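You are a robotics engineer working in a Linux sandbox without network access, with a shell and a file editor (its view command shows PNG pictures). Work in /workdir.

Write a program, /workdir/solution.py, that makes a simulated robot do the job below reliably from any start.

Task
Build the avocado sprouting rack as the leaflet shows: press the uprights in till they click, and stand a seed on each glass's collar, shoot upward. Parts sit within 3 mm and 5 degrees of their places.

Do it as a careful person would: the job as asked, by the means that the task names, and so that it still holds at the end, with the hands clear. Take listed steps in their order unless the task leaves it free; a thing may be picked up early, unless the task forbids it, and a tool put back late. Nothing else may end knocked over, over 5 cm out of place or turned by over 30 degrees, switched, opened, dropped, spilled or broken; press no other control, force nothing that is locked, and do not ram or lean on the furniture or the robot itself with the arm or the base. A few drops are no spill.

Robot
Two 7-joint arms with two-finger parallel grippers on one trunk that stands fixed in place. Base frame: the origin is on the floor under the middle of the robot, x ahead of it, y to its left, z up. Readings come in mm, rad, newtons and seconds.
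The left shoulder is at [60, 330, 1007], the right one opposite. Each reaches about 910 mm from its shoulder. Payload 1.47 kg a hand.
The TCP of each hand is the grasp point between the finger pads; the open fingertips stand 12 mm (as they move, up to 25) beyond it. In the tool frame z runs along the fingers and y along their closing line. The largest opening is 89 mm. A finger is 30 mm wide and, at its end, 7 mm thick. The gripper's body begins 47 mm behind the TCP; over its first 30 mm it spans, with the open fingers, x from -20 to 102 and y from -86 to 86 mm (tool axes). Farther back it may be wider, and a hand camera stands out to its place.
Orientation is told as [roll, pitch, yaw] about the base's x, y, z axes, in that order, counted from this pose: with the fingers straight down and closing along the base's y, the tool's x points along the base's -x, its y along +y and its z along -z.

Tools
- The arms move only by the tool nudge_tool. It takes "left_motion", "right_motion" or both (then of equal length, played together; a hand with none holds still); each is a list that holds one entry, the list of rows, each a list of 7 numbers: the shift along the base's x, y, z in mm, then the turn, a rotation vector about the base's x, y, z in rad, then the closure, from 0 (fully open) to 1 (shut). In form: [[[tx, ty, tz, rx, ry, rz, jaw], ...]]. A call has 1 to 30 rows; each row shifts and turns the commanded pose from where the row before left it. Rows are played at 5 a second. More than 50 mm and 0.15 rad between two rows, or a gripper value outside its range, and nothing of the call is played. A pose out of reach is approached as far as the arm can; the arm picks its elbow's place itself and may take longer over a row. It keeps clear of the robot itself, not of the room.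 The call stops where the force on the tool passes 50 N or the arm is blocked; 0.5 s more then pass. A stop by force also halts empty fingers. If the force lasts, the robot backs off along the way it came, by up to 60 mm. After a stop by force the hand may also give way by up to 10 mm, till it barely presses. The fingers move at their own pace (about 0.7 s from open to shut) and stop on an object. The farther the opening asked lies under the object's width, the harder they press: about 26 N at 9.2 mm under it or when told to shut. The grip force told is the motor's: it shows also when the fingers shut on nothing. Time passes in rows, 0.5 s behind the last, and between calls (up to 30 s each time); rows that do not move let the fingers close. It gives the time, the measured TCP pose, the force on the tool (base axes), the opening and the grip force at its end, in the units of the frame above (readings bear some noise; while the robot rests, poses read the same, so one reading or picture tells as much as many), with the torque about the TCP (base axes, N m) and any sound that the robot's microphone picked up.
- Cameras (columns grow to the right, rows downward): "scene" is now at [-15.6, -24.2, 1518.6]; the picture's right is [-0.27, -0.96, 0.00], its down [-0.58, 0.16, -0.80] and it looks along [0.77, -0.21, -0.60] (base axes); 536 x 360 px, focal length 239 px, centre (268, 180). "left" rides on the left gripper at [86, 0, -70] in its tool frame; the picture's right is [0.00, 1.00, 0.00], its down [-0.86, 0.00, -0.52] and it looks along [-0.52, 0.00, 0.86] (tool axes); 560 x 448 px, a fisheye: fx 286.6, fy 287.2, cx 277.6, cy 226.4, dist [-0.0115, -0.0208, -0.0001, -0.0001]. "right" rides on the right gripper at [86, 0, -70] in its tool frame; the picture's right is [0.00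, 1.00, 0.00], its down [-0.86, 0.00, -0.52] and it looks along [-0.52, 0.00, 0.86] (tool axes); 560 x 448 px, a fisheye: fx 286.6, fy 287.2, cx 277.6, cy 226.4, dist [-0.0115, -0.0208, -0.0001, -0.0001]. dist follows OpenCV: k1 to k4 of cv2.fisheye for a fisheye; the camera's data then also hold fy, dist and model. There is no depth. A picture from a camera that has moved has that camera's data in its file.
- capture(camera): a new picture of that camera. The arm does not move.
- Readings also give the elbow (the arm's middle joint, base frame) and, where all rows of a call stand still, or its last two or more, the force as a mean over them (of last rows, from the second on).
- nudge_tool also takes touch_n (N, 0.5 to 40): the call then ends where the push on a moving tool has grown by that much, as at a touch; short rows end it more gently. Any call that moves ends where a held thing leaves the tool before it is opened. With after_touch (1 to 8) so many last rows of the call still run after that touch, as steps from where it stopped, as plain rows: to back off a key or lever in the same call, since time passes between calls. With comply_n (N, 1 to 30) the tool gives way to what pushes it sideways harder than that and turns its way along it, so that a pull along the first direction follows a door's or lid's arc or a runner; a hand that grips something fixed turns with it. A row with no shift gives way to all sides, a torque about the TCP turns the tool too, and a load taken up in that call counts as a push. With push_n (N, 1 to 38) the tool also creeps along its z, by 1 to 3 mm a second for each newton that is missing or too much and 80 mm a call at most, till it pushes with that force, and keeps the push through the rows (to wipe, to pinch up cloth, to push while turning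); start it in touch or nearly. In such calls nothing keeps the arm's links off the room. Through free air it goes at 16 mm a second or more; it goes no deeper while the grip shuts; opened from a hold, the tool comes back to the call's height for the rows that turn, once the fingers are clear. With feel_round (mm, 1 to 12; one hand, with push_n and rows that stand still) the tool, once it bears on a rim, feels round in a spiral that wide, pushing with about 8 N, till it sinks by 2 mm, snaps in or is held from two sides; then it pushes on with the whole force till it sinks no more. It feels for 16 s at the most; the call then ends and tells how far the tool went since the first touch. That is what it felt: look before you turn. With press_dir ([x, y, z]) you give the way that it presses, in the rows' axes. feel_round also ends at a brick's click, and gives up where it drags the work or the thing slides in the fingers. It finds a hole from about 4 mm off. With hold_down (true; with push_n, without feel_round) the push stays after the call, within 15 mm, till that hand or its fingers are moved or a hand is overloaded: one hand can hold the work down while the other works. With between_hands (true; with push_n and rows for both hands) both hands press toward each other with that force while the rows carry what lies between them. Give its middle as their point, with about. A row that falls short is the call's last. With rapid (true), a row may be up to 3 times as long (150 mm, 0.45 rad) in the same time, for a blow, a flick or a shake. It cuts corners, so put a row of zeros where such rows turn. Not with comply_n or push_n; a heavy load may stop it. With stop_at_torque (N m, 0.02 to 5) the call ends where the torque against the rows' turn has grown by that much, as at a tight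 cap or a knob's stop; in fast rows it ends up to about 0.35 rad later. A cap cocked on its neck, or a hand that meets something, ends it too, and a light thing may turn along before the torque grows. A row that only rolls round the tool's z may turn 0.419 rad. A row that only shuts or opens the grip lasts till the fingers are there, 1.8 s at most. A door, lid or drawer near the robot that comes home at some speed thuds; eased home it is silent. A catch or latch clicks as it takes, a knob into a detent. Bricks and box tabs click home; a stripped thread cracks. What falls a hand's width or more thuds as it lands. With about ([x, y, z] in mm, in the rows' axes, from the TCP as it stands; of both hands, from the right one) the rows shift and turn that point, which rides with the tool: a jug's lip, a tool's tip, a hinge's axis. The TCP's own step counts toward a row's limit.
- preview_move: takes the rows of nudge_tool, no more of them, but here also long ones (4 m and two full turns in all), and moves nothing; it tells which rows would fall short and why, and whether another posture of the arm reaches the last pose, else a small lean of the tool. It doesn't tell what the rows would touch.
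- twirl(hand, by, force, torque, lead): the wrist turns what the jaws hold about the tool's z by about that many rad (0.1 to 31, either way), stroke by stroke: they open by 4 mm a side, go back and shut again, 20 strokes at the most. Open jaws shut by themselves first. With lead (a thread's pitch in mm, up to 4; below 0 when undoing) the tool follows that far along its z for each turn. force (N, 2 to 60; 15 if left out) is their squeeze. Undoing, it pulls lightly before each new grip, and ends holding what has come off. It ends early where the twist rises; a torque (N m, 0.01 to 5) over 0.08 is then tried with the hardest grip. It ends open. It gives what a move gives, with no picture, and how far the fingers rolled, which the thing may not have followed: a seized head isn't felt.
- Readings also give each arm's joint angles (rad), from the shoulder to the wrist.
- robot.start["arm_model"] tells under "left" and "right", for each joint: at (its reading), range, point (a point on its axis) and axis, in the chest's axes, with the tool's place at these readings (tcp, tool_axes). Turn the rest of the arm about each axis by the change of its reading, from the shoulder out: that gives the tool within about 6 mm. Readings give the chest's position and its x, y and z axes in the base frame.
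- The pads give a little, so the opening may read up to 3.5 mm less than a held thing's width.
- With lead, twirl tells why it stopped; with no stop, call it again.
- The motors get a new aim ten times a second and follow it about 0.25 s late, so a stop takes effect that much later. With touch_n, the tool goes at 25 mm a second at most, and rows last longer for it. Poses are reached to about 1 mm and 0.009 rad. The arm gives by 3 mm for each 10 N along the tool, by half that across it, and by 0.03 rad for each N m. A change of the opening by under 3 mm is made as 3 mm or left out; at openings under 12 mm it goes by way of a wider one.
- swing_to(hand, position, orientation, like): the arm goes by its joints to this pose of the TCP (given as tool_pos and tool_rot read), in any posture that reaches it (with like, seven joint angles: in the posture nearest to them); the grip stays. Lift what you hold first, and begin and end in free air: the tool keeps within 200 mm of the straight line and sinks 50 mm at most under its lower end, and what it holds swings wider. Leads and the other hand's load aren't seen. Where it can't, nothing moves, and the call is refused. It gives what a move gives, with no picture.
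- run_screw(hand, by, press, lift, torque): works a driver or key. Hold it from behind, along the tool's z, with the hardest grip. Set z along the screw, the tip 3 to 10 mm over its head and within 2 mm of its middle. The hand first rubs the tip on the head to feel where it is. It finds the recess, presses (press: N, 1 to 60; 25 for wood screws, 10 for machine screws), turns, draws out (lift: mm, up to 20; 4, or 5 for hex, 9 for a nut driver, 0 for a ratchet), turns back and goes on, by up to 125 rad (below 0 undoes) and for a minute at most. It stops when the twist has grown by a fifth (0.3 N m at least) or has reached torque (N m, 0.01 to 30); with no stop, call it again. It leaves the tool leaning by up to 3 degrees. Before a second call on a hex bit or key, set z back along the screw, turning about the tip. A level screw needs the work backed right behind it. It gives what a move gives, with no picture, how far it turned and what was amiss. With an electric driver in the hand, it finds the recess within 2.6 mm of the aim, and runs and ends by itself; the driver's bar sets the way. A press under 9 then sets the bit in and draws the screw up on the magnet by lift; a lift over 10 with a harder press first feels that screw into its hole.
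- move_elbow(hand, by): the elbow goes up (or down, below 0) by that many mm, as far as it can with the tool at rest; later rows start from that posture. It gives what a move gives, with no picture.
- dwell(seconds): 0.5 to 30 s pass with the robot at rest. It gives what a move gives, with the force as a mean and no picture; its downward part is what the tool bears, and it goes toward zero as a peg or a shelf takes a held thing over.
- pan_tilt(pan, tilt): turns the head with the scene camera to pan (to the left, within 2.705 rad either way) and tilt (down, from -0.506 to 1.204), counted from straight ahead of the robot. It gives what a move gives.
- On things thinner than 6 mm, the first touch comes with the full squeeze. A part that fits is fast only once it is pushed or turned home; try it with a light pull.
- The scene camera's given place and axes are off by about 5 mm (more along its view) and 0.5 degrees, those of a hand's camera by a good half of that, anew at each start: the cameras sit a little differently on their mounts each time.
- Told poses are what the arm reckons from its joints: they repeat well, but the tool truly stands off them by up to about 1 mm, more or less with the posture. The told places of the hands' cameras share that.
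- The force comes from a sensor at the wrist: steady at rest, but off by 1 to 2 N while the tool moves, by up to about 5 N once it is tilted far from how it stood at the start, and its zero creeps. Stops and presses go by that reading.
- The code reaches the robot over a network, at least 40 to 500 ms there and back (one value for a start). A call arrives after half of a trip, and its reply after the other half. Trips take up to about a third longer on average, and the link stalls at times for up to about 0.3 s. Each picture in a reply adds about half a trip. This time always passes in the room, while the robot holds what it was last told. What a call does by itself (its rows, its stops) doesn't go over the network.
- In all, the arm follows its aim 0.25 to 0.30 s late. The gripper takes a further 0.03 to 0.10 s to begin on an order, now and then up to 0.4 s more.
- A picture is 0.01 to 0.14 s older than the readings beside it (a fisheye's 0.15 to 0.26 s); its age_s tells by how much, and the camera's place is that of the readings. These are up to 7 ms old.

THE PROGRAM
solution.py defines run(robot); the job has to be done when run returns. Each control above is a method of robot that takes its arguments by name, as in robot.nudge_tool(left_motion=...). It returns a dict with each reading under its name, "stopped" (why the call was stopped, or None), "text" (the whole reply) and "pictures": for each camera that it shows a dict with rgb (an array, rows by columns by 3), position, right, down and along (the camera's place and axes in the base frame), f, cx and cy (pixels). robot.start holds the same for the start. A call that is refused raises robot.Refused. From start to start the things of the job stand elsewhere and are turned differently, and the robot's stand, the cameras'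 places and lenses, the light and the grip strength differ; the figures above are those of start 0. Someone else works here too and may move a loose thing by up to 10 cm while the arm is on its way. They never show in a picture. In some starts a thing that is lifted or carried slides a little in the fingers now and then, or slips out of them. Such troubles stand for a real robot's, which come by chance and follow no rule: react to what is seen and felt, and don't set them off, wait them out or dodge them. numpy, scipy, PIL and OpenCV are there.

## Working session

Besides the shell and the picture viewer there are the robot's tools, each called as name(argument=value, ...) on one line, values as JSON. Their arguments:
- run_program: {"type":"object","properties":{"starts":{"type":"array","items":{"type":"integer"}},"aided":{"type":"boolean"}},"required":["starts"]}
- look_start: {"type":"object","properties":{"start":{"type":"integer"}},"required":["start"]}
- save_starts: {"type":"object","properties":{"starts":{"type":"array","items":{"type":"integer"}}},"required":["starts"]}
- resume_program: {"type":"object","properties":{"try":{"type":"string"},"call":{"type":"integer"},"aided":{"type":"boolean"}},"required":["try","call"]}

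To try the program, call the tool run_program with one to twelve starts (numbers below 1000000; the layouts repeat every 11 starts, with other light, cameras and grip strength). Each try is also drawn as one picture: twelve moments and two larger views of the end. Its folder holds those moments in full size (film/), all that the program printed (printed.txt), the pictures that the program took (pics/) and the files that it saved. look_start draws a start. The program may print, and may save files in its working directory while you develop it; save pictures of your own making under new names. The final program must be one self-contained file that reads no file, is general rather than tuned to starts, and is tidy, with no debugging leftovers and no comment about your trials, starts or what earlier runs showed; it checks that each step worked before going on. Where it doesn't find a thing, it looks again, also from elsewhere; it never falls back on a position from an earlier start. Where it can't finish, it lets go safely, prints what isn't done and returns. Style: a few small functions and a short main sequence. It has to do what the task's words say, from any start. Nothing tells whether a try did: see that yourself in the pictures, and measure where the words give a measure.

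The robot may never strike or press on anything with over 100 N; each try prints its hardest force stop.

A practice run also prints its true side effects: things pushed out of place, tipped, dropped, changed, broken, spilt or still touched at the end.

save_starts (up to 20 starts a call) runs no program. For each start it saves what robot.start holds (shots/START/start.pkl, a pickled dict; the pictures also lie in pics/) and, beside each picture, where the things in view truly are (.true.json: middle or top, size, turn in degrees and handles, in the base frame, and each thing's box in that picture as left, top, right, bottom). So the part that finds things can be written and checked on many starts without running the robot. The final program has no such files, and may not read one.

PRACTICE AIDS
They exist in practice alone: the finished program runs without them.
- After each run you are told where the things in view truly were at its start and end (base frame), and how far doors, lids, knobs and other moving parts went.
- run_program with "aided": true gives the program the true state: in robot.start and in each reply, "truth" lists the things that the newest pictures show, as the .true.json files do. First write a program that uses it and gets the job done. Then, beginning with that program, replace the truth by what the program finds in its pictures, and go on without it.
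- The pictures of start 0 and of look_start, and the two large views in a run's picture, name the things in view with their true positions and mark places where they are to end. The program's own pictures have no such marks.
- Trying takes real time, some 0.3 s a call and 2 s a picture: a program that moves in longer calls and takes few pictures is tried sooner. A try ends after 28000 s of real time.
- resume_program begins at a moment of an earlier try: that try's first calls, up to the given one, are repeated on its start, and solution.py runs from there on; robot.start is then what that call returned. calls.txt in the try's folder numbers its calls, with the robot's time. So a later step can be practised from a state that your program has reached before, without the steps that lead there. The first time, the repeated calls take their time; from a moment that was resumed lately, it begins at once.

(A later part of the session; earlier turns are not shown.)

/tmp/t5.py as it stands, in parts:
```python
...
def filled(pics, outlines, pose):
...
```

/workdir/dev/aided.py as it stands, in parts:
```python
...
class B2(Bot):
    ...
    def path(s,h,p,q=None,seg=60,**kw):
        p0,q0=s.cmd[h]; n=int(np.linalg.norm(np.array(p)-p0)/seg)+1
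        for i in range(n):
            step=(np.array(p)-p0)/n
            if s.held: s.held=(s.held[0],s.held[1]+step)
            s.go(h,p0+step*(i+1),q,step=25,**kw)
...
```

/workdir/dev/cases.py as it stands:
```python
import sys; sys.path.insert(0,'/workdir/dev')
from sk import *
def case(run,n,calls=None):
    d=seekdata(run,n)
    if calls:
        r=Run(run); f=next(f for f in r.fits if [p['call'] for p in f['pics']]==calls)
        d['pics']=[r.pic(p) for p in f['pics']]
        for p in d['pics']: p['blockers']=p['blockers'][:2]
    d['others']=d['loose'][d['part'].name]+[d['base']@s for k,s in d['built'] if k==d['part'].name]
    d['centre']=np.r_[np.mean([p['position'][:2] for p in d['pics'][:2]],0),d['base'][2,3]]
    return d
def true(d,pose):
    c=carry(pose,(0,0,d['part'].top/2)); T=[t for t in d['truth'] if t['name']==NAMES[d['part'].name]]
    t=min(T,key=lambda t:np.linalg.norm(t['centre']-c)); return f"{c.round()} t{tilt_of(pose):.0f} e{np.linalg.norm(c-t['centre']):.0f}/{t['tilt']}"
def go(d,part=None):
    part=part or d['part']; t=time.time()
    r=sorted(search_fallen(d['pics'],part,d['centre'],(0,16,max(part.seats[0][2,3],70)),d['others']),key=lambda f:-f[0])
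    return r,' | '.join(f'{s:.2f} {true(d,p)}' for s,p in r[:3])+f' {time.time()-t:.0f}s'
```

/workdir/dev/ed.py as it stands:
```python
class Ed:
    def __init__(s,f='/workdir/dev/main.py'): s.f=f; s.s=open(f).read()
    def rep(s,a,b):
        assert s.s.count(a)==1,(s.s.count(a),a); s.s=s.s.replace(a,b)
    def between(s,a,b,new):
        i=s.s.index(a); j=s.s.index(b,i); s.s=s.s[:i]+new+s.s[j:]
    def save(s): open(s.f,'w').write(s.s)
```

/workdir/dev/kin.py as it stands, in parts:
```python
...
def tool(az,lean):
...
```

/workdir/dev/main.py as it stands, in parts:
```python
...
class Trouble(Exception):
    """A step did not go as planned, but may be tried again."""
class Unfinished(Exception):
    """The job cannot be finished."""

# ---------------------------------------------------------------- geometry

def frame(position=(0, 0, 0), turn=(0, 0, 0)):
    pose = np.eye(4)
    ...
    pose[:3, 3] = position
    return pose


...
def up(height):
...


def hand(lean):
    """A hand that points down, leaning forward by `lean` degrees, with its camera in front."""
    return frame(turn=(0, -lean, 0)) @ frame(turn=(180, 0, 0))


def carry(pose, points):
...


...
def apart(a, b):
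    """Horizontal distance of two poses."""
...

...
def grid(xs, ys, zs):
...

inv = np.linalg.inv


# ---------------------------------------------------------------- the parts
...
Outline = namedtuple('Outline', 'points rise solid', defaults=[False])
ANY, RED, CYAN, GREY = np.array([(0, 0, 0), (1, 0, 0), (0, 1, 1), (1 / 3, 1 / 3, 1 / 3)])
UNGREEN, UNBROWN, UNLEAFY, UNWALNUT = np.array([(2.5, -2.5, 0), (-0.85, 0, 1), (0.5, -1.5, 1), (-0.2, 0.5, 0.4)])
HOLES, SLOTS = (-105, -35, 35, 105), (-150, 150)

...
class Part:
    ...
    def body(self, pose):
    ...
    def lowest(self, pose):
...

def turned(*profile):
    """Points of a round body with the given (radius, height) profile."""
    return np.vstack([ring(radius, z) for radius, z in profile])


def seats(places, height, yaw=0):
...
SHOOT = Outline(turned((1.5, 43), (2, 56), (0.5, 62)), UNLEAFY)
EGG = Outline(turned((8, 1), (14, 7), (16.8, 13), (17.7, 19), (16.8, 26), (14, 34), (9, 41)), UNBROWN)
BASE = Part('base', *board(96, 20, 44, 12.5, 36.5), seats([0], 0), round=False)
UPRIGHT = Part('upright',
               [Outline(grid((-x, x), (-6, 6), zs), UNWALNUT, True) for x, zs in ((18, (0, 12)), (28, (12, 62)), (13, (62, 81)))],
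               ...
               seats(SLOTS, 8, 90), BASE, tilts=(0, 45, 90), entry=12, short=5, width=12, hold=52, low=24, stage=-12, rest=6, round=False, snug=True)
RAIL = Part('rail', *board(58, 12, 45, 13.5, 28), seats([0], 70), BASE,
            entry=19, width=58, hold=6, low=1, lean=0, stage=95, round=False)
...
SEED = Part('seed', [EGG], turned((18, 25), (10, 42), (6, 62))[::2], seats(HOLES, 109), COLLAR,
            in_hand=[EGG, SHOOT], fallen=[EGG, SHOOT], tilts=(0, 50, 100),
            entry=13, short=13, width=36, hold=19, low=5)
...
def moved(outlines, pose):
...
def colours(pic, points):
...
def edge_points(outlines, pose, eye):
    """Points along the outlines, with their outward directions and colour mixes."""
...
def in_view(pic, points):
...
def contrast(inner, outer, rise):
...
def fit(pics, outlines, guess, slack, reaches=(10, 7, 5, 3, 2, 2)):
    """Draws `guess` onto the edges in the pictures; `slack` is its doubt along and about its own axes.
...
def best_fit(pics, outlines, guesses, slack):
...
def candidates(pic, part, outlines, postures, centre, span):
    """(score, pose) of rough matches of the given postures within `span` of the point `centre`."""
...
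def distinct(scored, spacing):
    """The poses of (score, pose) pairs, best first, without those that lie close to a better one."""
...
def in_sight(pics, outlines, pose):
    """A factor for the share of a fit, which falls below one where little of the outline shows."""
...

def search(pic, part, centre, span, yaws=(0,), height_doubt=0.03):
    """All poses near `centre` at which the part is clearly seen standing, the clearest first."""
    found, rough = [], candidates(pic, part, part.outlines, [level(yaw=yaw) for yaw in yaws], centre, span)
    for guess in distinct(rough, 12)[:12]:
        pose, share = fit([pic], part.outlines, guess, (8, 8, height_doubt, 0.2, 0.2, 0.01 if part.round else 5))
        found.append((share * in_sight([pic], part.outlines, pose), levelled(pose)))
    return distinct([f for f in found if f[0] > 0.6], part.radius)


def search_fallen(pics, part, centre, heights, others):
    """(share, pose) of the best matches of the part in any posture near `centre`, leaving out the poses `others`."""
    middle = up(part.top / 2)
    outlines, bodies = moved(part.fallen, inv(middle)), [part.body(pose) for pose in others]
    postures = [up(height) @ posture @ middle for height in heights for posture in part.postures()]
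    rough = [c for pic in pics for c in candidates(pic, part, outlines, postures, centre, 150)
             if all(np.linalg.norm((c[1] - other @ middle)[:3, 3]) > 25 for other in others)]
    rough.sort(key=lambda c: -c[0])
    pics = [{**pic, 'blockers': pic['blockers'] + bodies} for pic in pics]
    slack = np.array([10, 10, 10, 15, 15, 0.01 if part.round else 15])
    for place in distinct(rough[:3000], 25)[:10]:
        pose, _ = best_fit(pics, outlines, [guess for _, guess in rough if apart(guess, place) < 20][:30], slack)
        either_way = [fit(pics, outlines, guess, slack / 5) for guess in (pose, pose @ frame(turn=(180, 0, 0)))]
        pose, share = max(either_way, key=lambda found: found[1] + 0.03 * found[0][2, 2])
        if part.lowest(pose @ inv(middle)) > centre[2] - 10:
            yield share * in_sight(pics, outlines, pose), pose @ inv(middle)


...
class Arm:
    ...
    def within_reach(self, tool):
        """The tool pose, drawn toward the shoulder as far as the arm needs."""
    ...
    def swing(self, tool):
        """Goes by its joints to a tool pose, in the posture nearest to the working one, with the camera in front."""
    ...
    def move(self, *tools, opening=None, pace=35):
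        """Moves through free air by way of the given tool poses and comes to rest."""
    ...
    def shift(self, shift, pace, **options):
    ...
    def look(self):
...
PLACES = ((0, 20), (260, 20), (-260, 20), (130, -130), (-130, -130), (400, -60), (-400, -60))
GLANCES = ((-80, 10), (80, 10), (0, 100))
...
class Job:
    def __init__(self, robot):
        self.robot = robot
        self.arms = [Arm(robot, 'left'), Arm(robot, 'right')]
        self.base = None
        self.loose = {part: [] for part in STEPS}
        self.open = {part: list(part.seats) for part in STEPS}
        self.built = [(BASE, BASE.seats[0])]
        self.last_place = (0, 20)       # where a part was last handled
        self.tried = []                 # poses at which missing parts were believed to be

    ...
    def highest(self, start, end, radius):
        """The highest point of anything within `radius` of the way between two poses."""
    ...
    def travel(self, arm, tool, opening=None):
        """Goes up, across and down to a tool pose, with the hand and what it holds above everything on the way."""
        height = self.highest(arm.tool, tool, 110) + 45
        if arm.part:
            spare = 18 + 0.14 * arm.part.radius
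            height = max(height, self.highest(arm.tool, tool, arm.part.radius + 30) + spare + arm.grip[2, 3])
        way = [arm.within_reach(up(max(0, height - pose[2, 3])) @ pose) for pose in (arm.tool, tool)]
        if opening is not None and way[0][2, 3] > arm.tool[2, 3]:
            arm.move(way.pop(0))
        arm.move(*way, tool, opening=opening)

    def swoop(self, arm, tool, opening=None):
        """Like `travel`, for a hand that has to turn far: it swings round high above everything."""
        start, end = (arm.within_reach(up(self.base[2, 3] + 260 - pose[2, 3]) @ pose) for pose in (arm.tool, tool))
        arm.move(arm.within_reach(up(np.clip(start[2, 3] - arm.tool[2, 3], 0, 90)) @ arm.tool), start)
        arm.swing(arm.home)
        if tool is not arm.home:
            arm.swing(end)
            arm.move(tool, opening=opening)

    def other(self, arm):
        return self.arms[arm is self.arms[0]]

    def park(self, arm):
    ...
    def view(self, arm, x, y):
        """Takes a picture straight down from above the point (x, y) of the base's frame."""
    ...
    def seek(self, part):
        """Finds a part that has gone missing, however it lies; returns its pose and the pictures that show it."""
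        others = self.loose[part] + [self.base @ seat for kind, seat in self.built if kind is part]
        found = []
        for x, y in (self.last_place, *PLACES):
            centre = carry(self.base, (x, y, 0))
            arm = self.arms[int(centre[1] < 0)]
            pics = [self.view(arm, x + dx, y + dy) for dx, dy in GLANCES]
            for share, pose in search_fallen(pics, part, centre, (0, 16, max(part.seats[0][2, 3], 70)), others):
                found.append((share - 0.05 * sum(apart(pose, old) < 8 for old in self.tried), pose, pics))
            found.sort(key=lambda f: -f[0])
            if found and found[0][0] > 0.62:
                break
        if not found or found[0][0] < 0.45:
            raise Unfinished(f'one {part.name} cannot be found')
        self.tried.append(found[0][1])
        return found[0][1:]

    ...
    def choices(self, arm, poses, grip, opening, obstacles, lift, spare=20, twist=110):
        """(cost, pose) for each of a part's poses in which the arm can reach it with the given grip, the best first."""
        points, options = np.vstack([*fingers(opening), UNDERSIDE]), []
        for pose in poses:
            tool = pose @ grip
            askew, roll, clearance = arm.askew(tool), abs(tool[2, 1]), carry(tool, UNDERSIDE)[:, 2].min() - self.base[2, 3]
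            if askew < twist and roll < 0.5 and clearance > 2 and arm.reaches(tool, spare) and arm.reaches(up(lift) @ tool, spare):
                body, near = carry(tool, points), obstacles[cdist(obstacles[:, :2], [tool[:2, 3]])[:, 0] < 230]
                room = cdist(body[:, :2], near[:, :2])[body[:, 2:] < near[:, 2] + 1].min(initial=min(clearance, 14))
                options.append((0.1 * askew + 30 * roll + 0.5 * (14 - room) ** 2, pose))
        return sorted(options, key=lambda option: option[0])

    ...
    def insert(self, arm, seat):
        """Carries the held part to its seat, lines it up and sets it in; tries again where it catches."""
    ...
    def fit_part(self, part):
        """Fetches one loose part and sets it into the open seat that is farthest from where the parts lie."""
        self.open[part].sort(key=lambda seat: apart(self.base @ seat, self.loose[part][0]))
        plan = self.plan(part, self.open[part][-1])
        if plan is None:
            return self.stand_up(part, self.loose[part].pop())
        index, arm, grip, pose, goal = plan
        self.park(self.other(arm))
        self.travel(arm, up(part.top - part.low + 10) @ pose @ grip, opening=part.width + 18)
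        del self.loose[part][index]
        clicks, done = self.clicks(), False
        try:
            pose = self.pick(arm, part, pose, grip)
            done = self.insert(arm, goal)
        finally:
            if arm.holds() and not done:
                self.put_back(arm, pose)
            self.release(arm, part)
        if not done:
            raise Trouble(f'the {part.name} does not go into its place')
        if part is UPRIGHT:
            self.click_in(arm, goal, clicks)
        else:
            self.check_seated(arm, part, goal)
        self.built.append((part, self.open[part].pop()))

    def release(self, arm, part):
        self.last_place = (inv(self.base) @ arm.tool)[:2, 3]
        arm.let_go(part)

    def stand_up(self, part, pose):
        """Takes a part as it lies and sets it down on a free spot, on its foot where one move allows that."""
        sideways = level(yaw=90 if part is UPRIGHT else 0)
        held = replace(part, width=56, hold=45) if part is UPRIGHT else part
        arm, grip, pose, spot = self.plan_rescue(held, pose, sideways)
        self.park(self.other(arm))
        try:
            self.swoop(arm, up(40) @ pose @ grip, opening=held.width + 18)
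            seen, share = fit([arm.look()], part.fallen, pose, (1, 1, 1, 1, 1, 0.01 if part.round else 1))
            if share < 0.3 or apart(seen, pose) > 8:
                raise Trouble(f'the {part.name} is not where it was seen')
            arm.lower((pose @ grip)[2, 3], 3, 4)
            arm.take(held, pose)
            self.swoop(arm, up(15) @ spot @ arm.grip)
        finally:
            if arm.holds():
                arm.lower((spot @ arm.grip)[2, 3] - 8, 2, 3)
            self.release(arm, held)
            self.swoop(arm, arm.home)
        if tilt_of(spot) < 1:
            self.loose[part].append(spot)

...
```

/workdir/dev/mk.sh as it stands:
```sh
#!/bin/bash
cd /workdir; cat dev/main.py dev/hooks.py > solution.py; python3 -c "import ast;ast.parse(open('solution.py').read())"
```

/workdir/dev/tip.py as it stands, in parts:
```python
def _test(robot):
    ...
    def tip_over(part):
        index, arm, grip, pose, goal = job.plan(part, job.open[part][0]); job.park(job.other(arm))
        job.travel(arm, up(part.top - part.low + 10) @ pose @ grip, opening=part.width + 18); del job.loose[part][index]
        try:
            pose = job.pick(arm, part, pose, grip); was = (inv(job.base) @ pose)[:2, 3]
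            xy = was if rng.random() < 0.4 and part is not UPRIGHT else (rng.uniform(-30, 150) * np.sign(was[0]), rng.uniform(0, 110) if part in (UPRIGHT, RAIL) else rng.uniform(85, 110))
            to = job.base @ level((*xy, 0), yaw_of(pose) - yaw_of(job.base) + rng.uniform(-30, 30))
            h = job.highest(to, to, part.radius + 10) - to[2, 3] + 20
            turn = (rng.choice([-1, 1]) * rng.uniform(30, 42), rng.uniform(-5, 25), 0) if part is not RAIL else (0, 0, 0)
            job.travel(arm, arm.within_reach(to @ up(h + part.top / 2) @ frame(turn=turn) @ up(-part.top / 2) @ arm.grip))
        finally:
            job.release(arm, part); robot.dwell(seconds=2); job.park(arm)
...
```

View /workdir/pics/a.png

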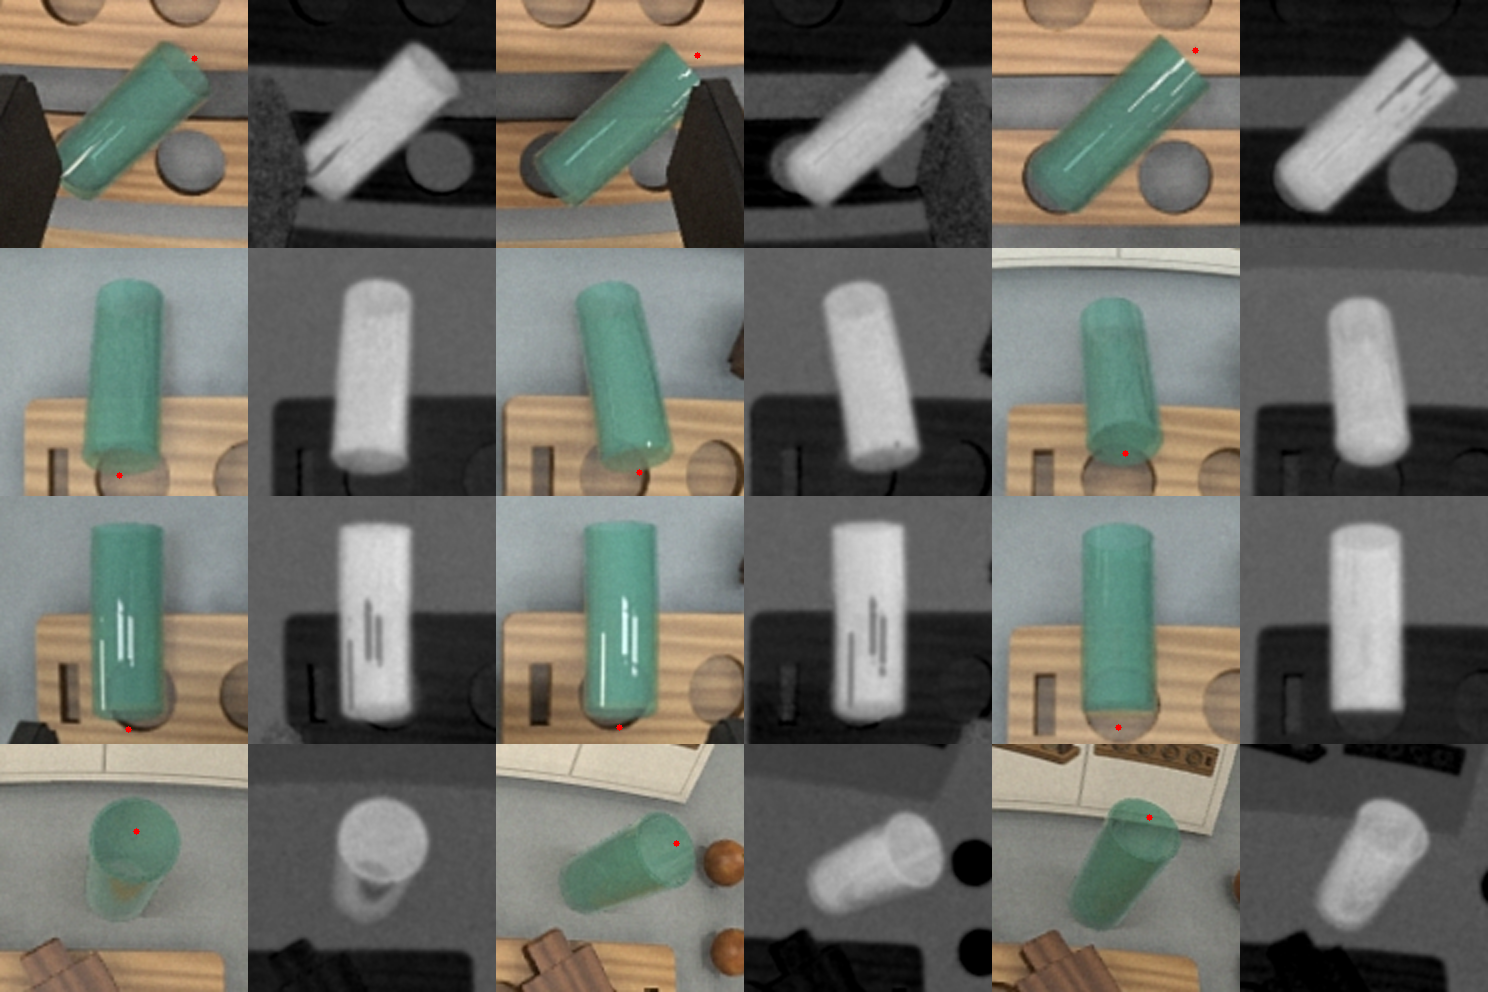

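```bash
cd /workdir; grep -vE "^    fit" runs/028_start13/log.txt | grep -B7 -A1 "kept from" | cut -c1-330 | head -24; cat dev/kin.py | head -60
```

```text
  .370 swing_to [-0.45, -0.508, 0.016, 2.41, 0.093, 1.079, -0.471] 
STANDING False
RESCUE left L 80 take lean -9 askew 91 put [585.2  -6.2 752.3] tilt 0 askew 3 cpu 1661
  .371 1516.5 l n4 d[ 0.   0.  -7.8]  -> [400.0, 470.2, 1012.4] F[0.9, -0.6, -1.1] w60.1 j[-0.482, -0.501, 0.042, 2.424, 0.11, 1.063, -0.494] 
  .372 swing_to [-0.482, -0.506, 0.042, 2.407, 0.108, 1.084, -0.49] 
  .373 swing_to [0.654, 0.641, -1.07, 1.337, 0.698, 1.534, 1.19] 
  .374 1523.8 l n8 d[  -0.1    0.1 -190.2]  -> [656.3, 330.2, 833.9] F[3.4, -0.2, 14.9] w66.3 j[0.663, 0.789, -0.932, 1.644, 0.878, 1.124, 1.021] 
PRINT ends the left arm was kept from its aim
  .375 1526.6 l n4 d[ 0.   0.  67.4]  -> [651.6, 327.6, 889.6] F[0.6, -0.4, -1.3] w61.1 j[0.688, 0.73, -1.0, 1.58, 0.794, 1.262, 1.091] 
  .376 swing_to [-0.469, -0.504, 0.033, 2.405, 0.099, 1.086, -0.476] 
RESCUE left L 95 take lean 4 askew 81 put [585.2  -6.2 752.3] tilt 0 askew 3 cpu 1664
  .377 1534.2 l n4 d[ 0.   0.  -7.8]  -> [400.5, 469.9, 1012.3] F[0.7, -0.7, -1.4] w61.1 j[-0.466, -0.501, 0.031, 2.424, 0.099, 1.061, -0.48] 
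  .378 swing_to [-0.466, -0.506, 0.03, 2.405, 0.098, 1.084, -0.476] 
  .379 swing_to [-0.405, 0.909, 1.169, 0.929, -0.679, 1.82, -1.094] 
  .380 1539.8 l n8 d[   0.2    0.2 -188.3]  -> [660.7, 240.2, 838.4] F[5.6, -2.0, 17.5] w67.3 j[-0.578, 1.038, 1.119, 1.375, -0.801, 1.361, -1.007] 
PRINT ends the left arm was kept from its aim
  .381 1541.3 l n4 d[ 0.   0.  62.9]  -> [654.3, 243.0, 887.3] F[0.4, -0.5, -1.3] w60.7 j[-0.552, 0.977, 1.133, 1.292, -0.724, 1.496, -1.038] 
--
  .383 1548.2 l n4 d[ 0.   0.  -7.8]  -> [400.2, 469.8, 1011.9] F[0.7, -0.6, -1.3] w60.4 j[-0.475, -0.503, 0.038, 2.426, 0.105, 1.059, -0.485] 
  .384 swing_to [-0.475, -0.506, 0.038, 2.405, 0.103, 1.084, -0.483] 
  .385 swing_to [0.648, 0.642, -1.065, 1.33, 0.696, 1.539, 1.192] 
  .386 1554.2 l n8 d[  -0.4    0.3 -190.2]  -> [655.7, 329.8, 833.6] F[3.4, -0.2, 14.5] w67.3 j[0.667, 0.787, -0.934, 1.649, 0.878, 1.119, 1.019] 
  .387 1557.3 l n1 d[0. 0. 0.]  -> [658.5, 333.1, 840.8] F[0.3, -0.4, 2.1] w71.3 j[0.675, 0.773, -0.942, 1.656, 0.869, 1.103, 1.028] ["left hand out of reach, approached as far as the arm can: row 1 (row 1: the arm can't take that pose from this posture; short by 0.0 mm and 0.052 rad)"]
  .388 1558.6 l n3 d[ 0.  0. 45.]  -> [650.7, 327.6, 868.4] F[0.2, 0.0, 0.4] w68.6 j[0.717, 0.71, -0.977, 1.676, 0.819, 1.131, 1.061] 
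import numpy as np, pickle
from scipy.spatial.transform import Rotation as Rot
from scipy.optimize import least_squares
S=pickle.load(open('/workdir/shots/0/start.pkl','rb'))
R0=np.diag([-1.,1,-1])
def fk(h,q):
    m=S['arm_model'][h]; R=np.eye(3); t=np.zeros(3); pts=[]
    for a,p,at,qq in zip(m['axis'],m['point'],m['at'],q):
        a=np.array(a)/np.linalg.norm(a); p=np.array(p)
        pts.append(R@p+t+[0,0,1007])
        Q=Rot.from_rotvec(a*(qq-at)).as_matrix()
        t=t+R@(p-Q@p); R=R@Q
    return R@np.array(m['tcp'])+t+[0,0,1007], R@np.array(m['tool_axes']).T, pts
def tool(az,lean):
    return (Rot.from_euler('z',az)*Rot.from_euler('y',-lean)*Rot.from_euler('z',np.pi)).as_matrix()@R0
def wristdist(h,p,R):
    sh=np.array([60,330 if h=='left' else -330,1007.])
    c=np.array(p)-246.8*R[:,2]; d=c-sh; ax=d@R[:,2]; rad=np.linalg.norm(d-ax*R[:,2])
    return np.hypot(ax,rad-76)
if __name__=='__main__':
    m=S['arm_model']['left']; P=np.array(m['point']); print([np.linalg.norm(P[i+1]-P[i]) for i in range(6)], np.linalg.norm(P[3]-P[0]))
    for name,h,p in [('slotR','left',(715,-228,830)),('slotR','right',(715,-228,830)),('slotL','left',(705,72,830)),('up','right',(594,242,830)),('up2','right',(594,306,830)),('hole4','left',(714,-183,860)),('hole3','left',(711,-113,860)),('hole1','right',(695,98,880)),('farglass','left',(775,160,850)),('farseed','right',(837,-378,780)),('farseed','right',(829,-259,780)),('rail','right',(585,-6,760)),('railon','right',(695,-7,840)),('railon','left',(710,-78,840))]:
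        sh=np.array([60,330 if h=='left' else -330]); az=np.arctan2(p[1]-sh[1],p[0]-sh[0])
        print(name,h,'az %.0f'%np.degrees(az),'radial',[int(wristdist(h,p,tool(az,np.radians(l)))) for l in (0,10,20,30,40,50,60)],'az0',[int(wristdist(h,p,tool(0,np.radians(l)))) for l in (0,10,20,30,40,50,60)],'az90',[int(wristdist(h,p,tool(np.sign(az)*np.pi/2,np.radians(l)))) for l in (0,10,20,30,40,50,60)])
```

```bash
cd /workdir; cp dev/main.py dev/main_v4.py; cat > /tmp/e.py <<'E'
import sys; sys.path.insert(0,'/workdir/dev')
from ed import Ed
e=Ed()
e.rep("""UNGREEN, UNBROWN, UNLEAFY, UNWALNUT = np.array([(2.5, -2.5, 0), (-0.85, 0, 1), (0.5, -1.5, 1), (-0.2, 0.5, 0.4)])
""","""UNGREEN, UNBROWN, UNLEAFY = np.array([(2.5, -2.5, 0), (-0.85, 0, 1), (0.5, -1.5, 1)])
UNWALNUT, UNPURPLE, UNRUSTY = np.array([(-0.2, 0.5, 0.4), (-1.6, 3.4, -1.6), (-1.6, 2.6, -0.8)])
""")
e.between("UPRIGHT = Part('upright',","RAIL = Part(","""UPRIGHT = Part('upright', plate(UNWALNUT),
               np.r_[grid((-28, -20, 20, 28), (-6, 6), [62]), grid((-13, -4, 4, 13), (-6, 6), [81])],
               seats(SLOTS, 8, 90), BASE, fallen=plate(UNPURPLE), tilts=(0, 45, 90),
               entry=12, short=5, width=12, hold=52, low=24, stage=-12, rest=6, round=False, snug=True)
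""")
e.rep('''def turned(*profile):''','''def plate(rise):
    """Outlines of an upright: its foot tab, its body and its head tab."""
    return [Outline(grid((-x, x), (-6, 6), zs), rise, True) for x, zs in ((18, (0, 12)), (28, (12, 62)), (13, (62, 81)))]


def turned(*profile):''')
e.rep("fallen=[EGG, SHOOT]","fallen=[EGG._replace(rise=UNRUSTY), SHOOT]")
e.rep('''def search(pic, part, centre, span''','''def filled(pics, part, pose):
    """The share of a fallen part's outline from which its own colour goes on to its middle."""
    marks, middle = [], carry(pose, (0, 0, part.top / 2))
    for pic in pics:
        points, outward, rise = edge_points(part.fallen, pose, pic['position'])

        def mean_colour(way, first, last):
            return colours(pic, points[:, None] + way[:, None] * np.linspace(first, last, 5)[:, None]).mean(1)

        outer = mean_colour(outward, 2, 5)
        weakest = np.min([contrast(mean_colour(middle - points, k, k + 0.3), outer, rise) for k in (0.1, 0.45)], 0)
        marks += list(np.clip(weakest / 0.04, 0, 1)[in_view(pic, points) & (rise == rise[0]).all(1)])
    return np.mean(marks) if marks else 0.0


def search(pic, part, centre, span''')
e.between("def search_fallen(","# ------------------------------------------------------------","""def search_fallen(pics, part, centre, others, lost_at):
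    \"\"\"(score, pose) of the best matches of the part in any posture near `centre`, leaving out the poses `others`.

    Where its two ends look alike, the lower one, or the one nearer to the point `lost_at`, counts as its foot.
    \"\"\"
    middle = up(part.top / 2)
    outlines, bodies = moved(part.fallen, inv(middle)), [part.body(pose) for pose in others]
    heights = (0, 16, max(part.seats[0][2, 3], 70))
    postures = [up(height) @ posture @ middle for height in heights for posture in part.postures()]
    rough = [c for pic in pics for c in candidates(pic, part, outlines, postures, centre, 150)
             if all(np.linalg.norm((c[1] - other @ middle)[:3, 3]) > 25 for other in others)]
    rough.sort(key=lambda c: -c[0])
    pics = [{**pic, 'blockers': pic['blockers'] + bodies} for pic in pics]
    slack = np.array([10, 10, 10, 15, 15, 0.01 if part.round else 15])
    for place in distinct(rough[:3000], 25)[:10]:
        pose, _ = best_fit(pics, outlines, [guess for _, guess in rough if apart(guess, place) < 20][:30], slack)
        either_way = [fit(pics, part.fallen, pose @ turn @ inv(middle), slack / 5) for turn in (up(0), FLIP)]
        pose, share = max(either_way, key=lambda f: f[1] + 0.04 * f[0][2, 2] - 0.0007 * apart(f[0], lost_at))
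        if part.lowest(pose) > centre[2] - 10:
            yield share * in_sight(pics, part.fallen, pose) * filled(pics, part, pose) ** 3, pose


""")
e.rep("""inv = np.linalg.inv
""","""inv = np.linalg.inv
FLIP = frame(turn=(180, 0, 0))
""")
e.rep("return frame(turn=(0, -lean, 0)) @ frame(turn=(180, 0, 0))","return frame(turn=(0, -lean, 0)) @ FLIP")
e.rep("the one nearer to the point `lost_at`","the one nearer to the pose `lost_at`")
e.rep("        self.last_place = (0, 20)       # where a part was last handled\n","        self.last_pose = None           # of the part that was last handled\n")
e.between("        found = []\n        for x, y in (self.last_place","        self.tried.append","""        found, lost_at = [], self.base if self.last_pose is None else self.last_pose
        for x, y in ((inv(self.base) @ lost_at)[:2, 3], *PLACES):
            centre = carry(self.base, (x, y, 0))
            arm = self.arms[int(centre[1] < 0)]
            pics = [self.view(arm, x + dx, y + dy) for dx, dy in GLANCES]
            for score, pose in search_fallen(pics, part, centre, others, lost_at):
                found.append((score - 0.05 * sum(apart(pose, old) < 8 for old in self.tried), pose, pics))
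            found.sort(key=lambda f: -f[0])
            if found and found[0][0] > 0.42:
                break
        if not found or found[0][0] < 0.3:
            raise Unfinished(f'one {part.name} cannot be found')
""")
e.rep("        del self.loose[part][index]\n","        self.last_pose = self.loose[part].pop(index)\n")
e.rep("""        self.last_place = (inv(self.base) @ arm.tool)[:2, 3]
""","""        if arm.part:
            self.last_pose = arm.tool @ inv(arm.grip)
""")
e.rep("""                options.append((0.1 * askew + 30 * roll + 0.5 * (14 - room) ** 2, pose))
""","""                if room > 2:
                    options.append((0.1 * askew + 30 * roll + 0.5 * (14 - room) ** 2, pose))
""")
e.rep("""            arm.swing(end)
            arm.move(tool, opening=opening)
""","""            arm.swing(end)
            arm.move(arm.within_reach(up(max(0, self.highest(tool, tool, 110) + 70 - tool[2, 3])) @ tool), opening=opening)
            if arm.shift(tool[:3, 3] - arm.aim, 5, touch_n=6):
                raise Trouble(f'the {arm.side} hand met something on its way down')
            arm.move(tool)
""")
e.rep("""            seen, share = fit([arm.look()], part.fallen, pose, (1, 1, 1, 1, 1, 0.01 if part.round else 1))
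            if share < 0.3 or apart(seen, pose) > 8:
""","""            if filled([arm.look()], part, pose) < 0.5:
""")
e.save()
E
python3 /tmp/e.py; sed -i 's/search_fallen(d\[.pics.\],part,d\[.centre.\],.*,d\[.others.\])/search_fallen(d["pics"],part,d["centre"],d["others"],d["base"])/' dev/cases.py
sed -i 's/; del job.loose\[part\]\[index\]/; job.last_pose = job.loose[part].pop(index)/' dev/tip.py
grep -n search_fallen dev/cases.py; python3 - <<'E'
import sys; sys.path.insert(0,'/workdir/dev')
from cases import *
for a in (('027',255),('026',341)):
    d=case(*a); print(go(d)[1])
E
```

```text
17:    r=sorted(search_fallen(d["pics"],part,d["centre"],d["others"],d["base"]),key=lambda f:-f[0])
1.00 [757.  33. 792.] t112 e1/111 | 0.99 [757.  33. 792.] t112 e1/111 | 0.20 [593.  27. 804.] t11 e165/0 65s
0.86 [607. -27. 784.] t44 e2/42 | 0.60 [598. -38. 784.] t49 e15/42 | 0.11 [786.  42. 759.] t104 e194/42 40s
```

```bash
cd /workdir; bash dev/mk.sh
```

```text
(no output)
```

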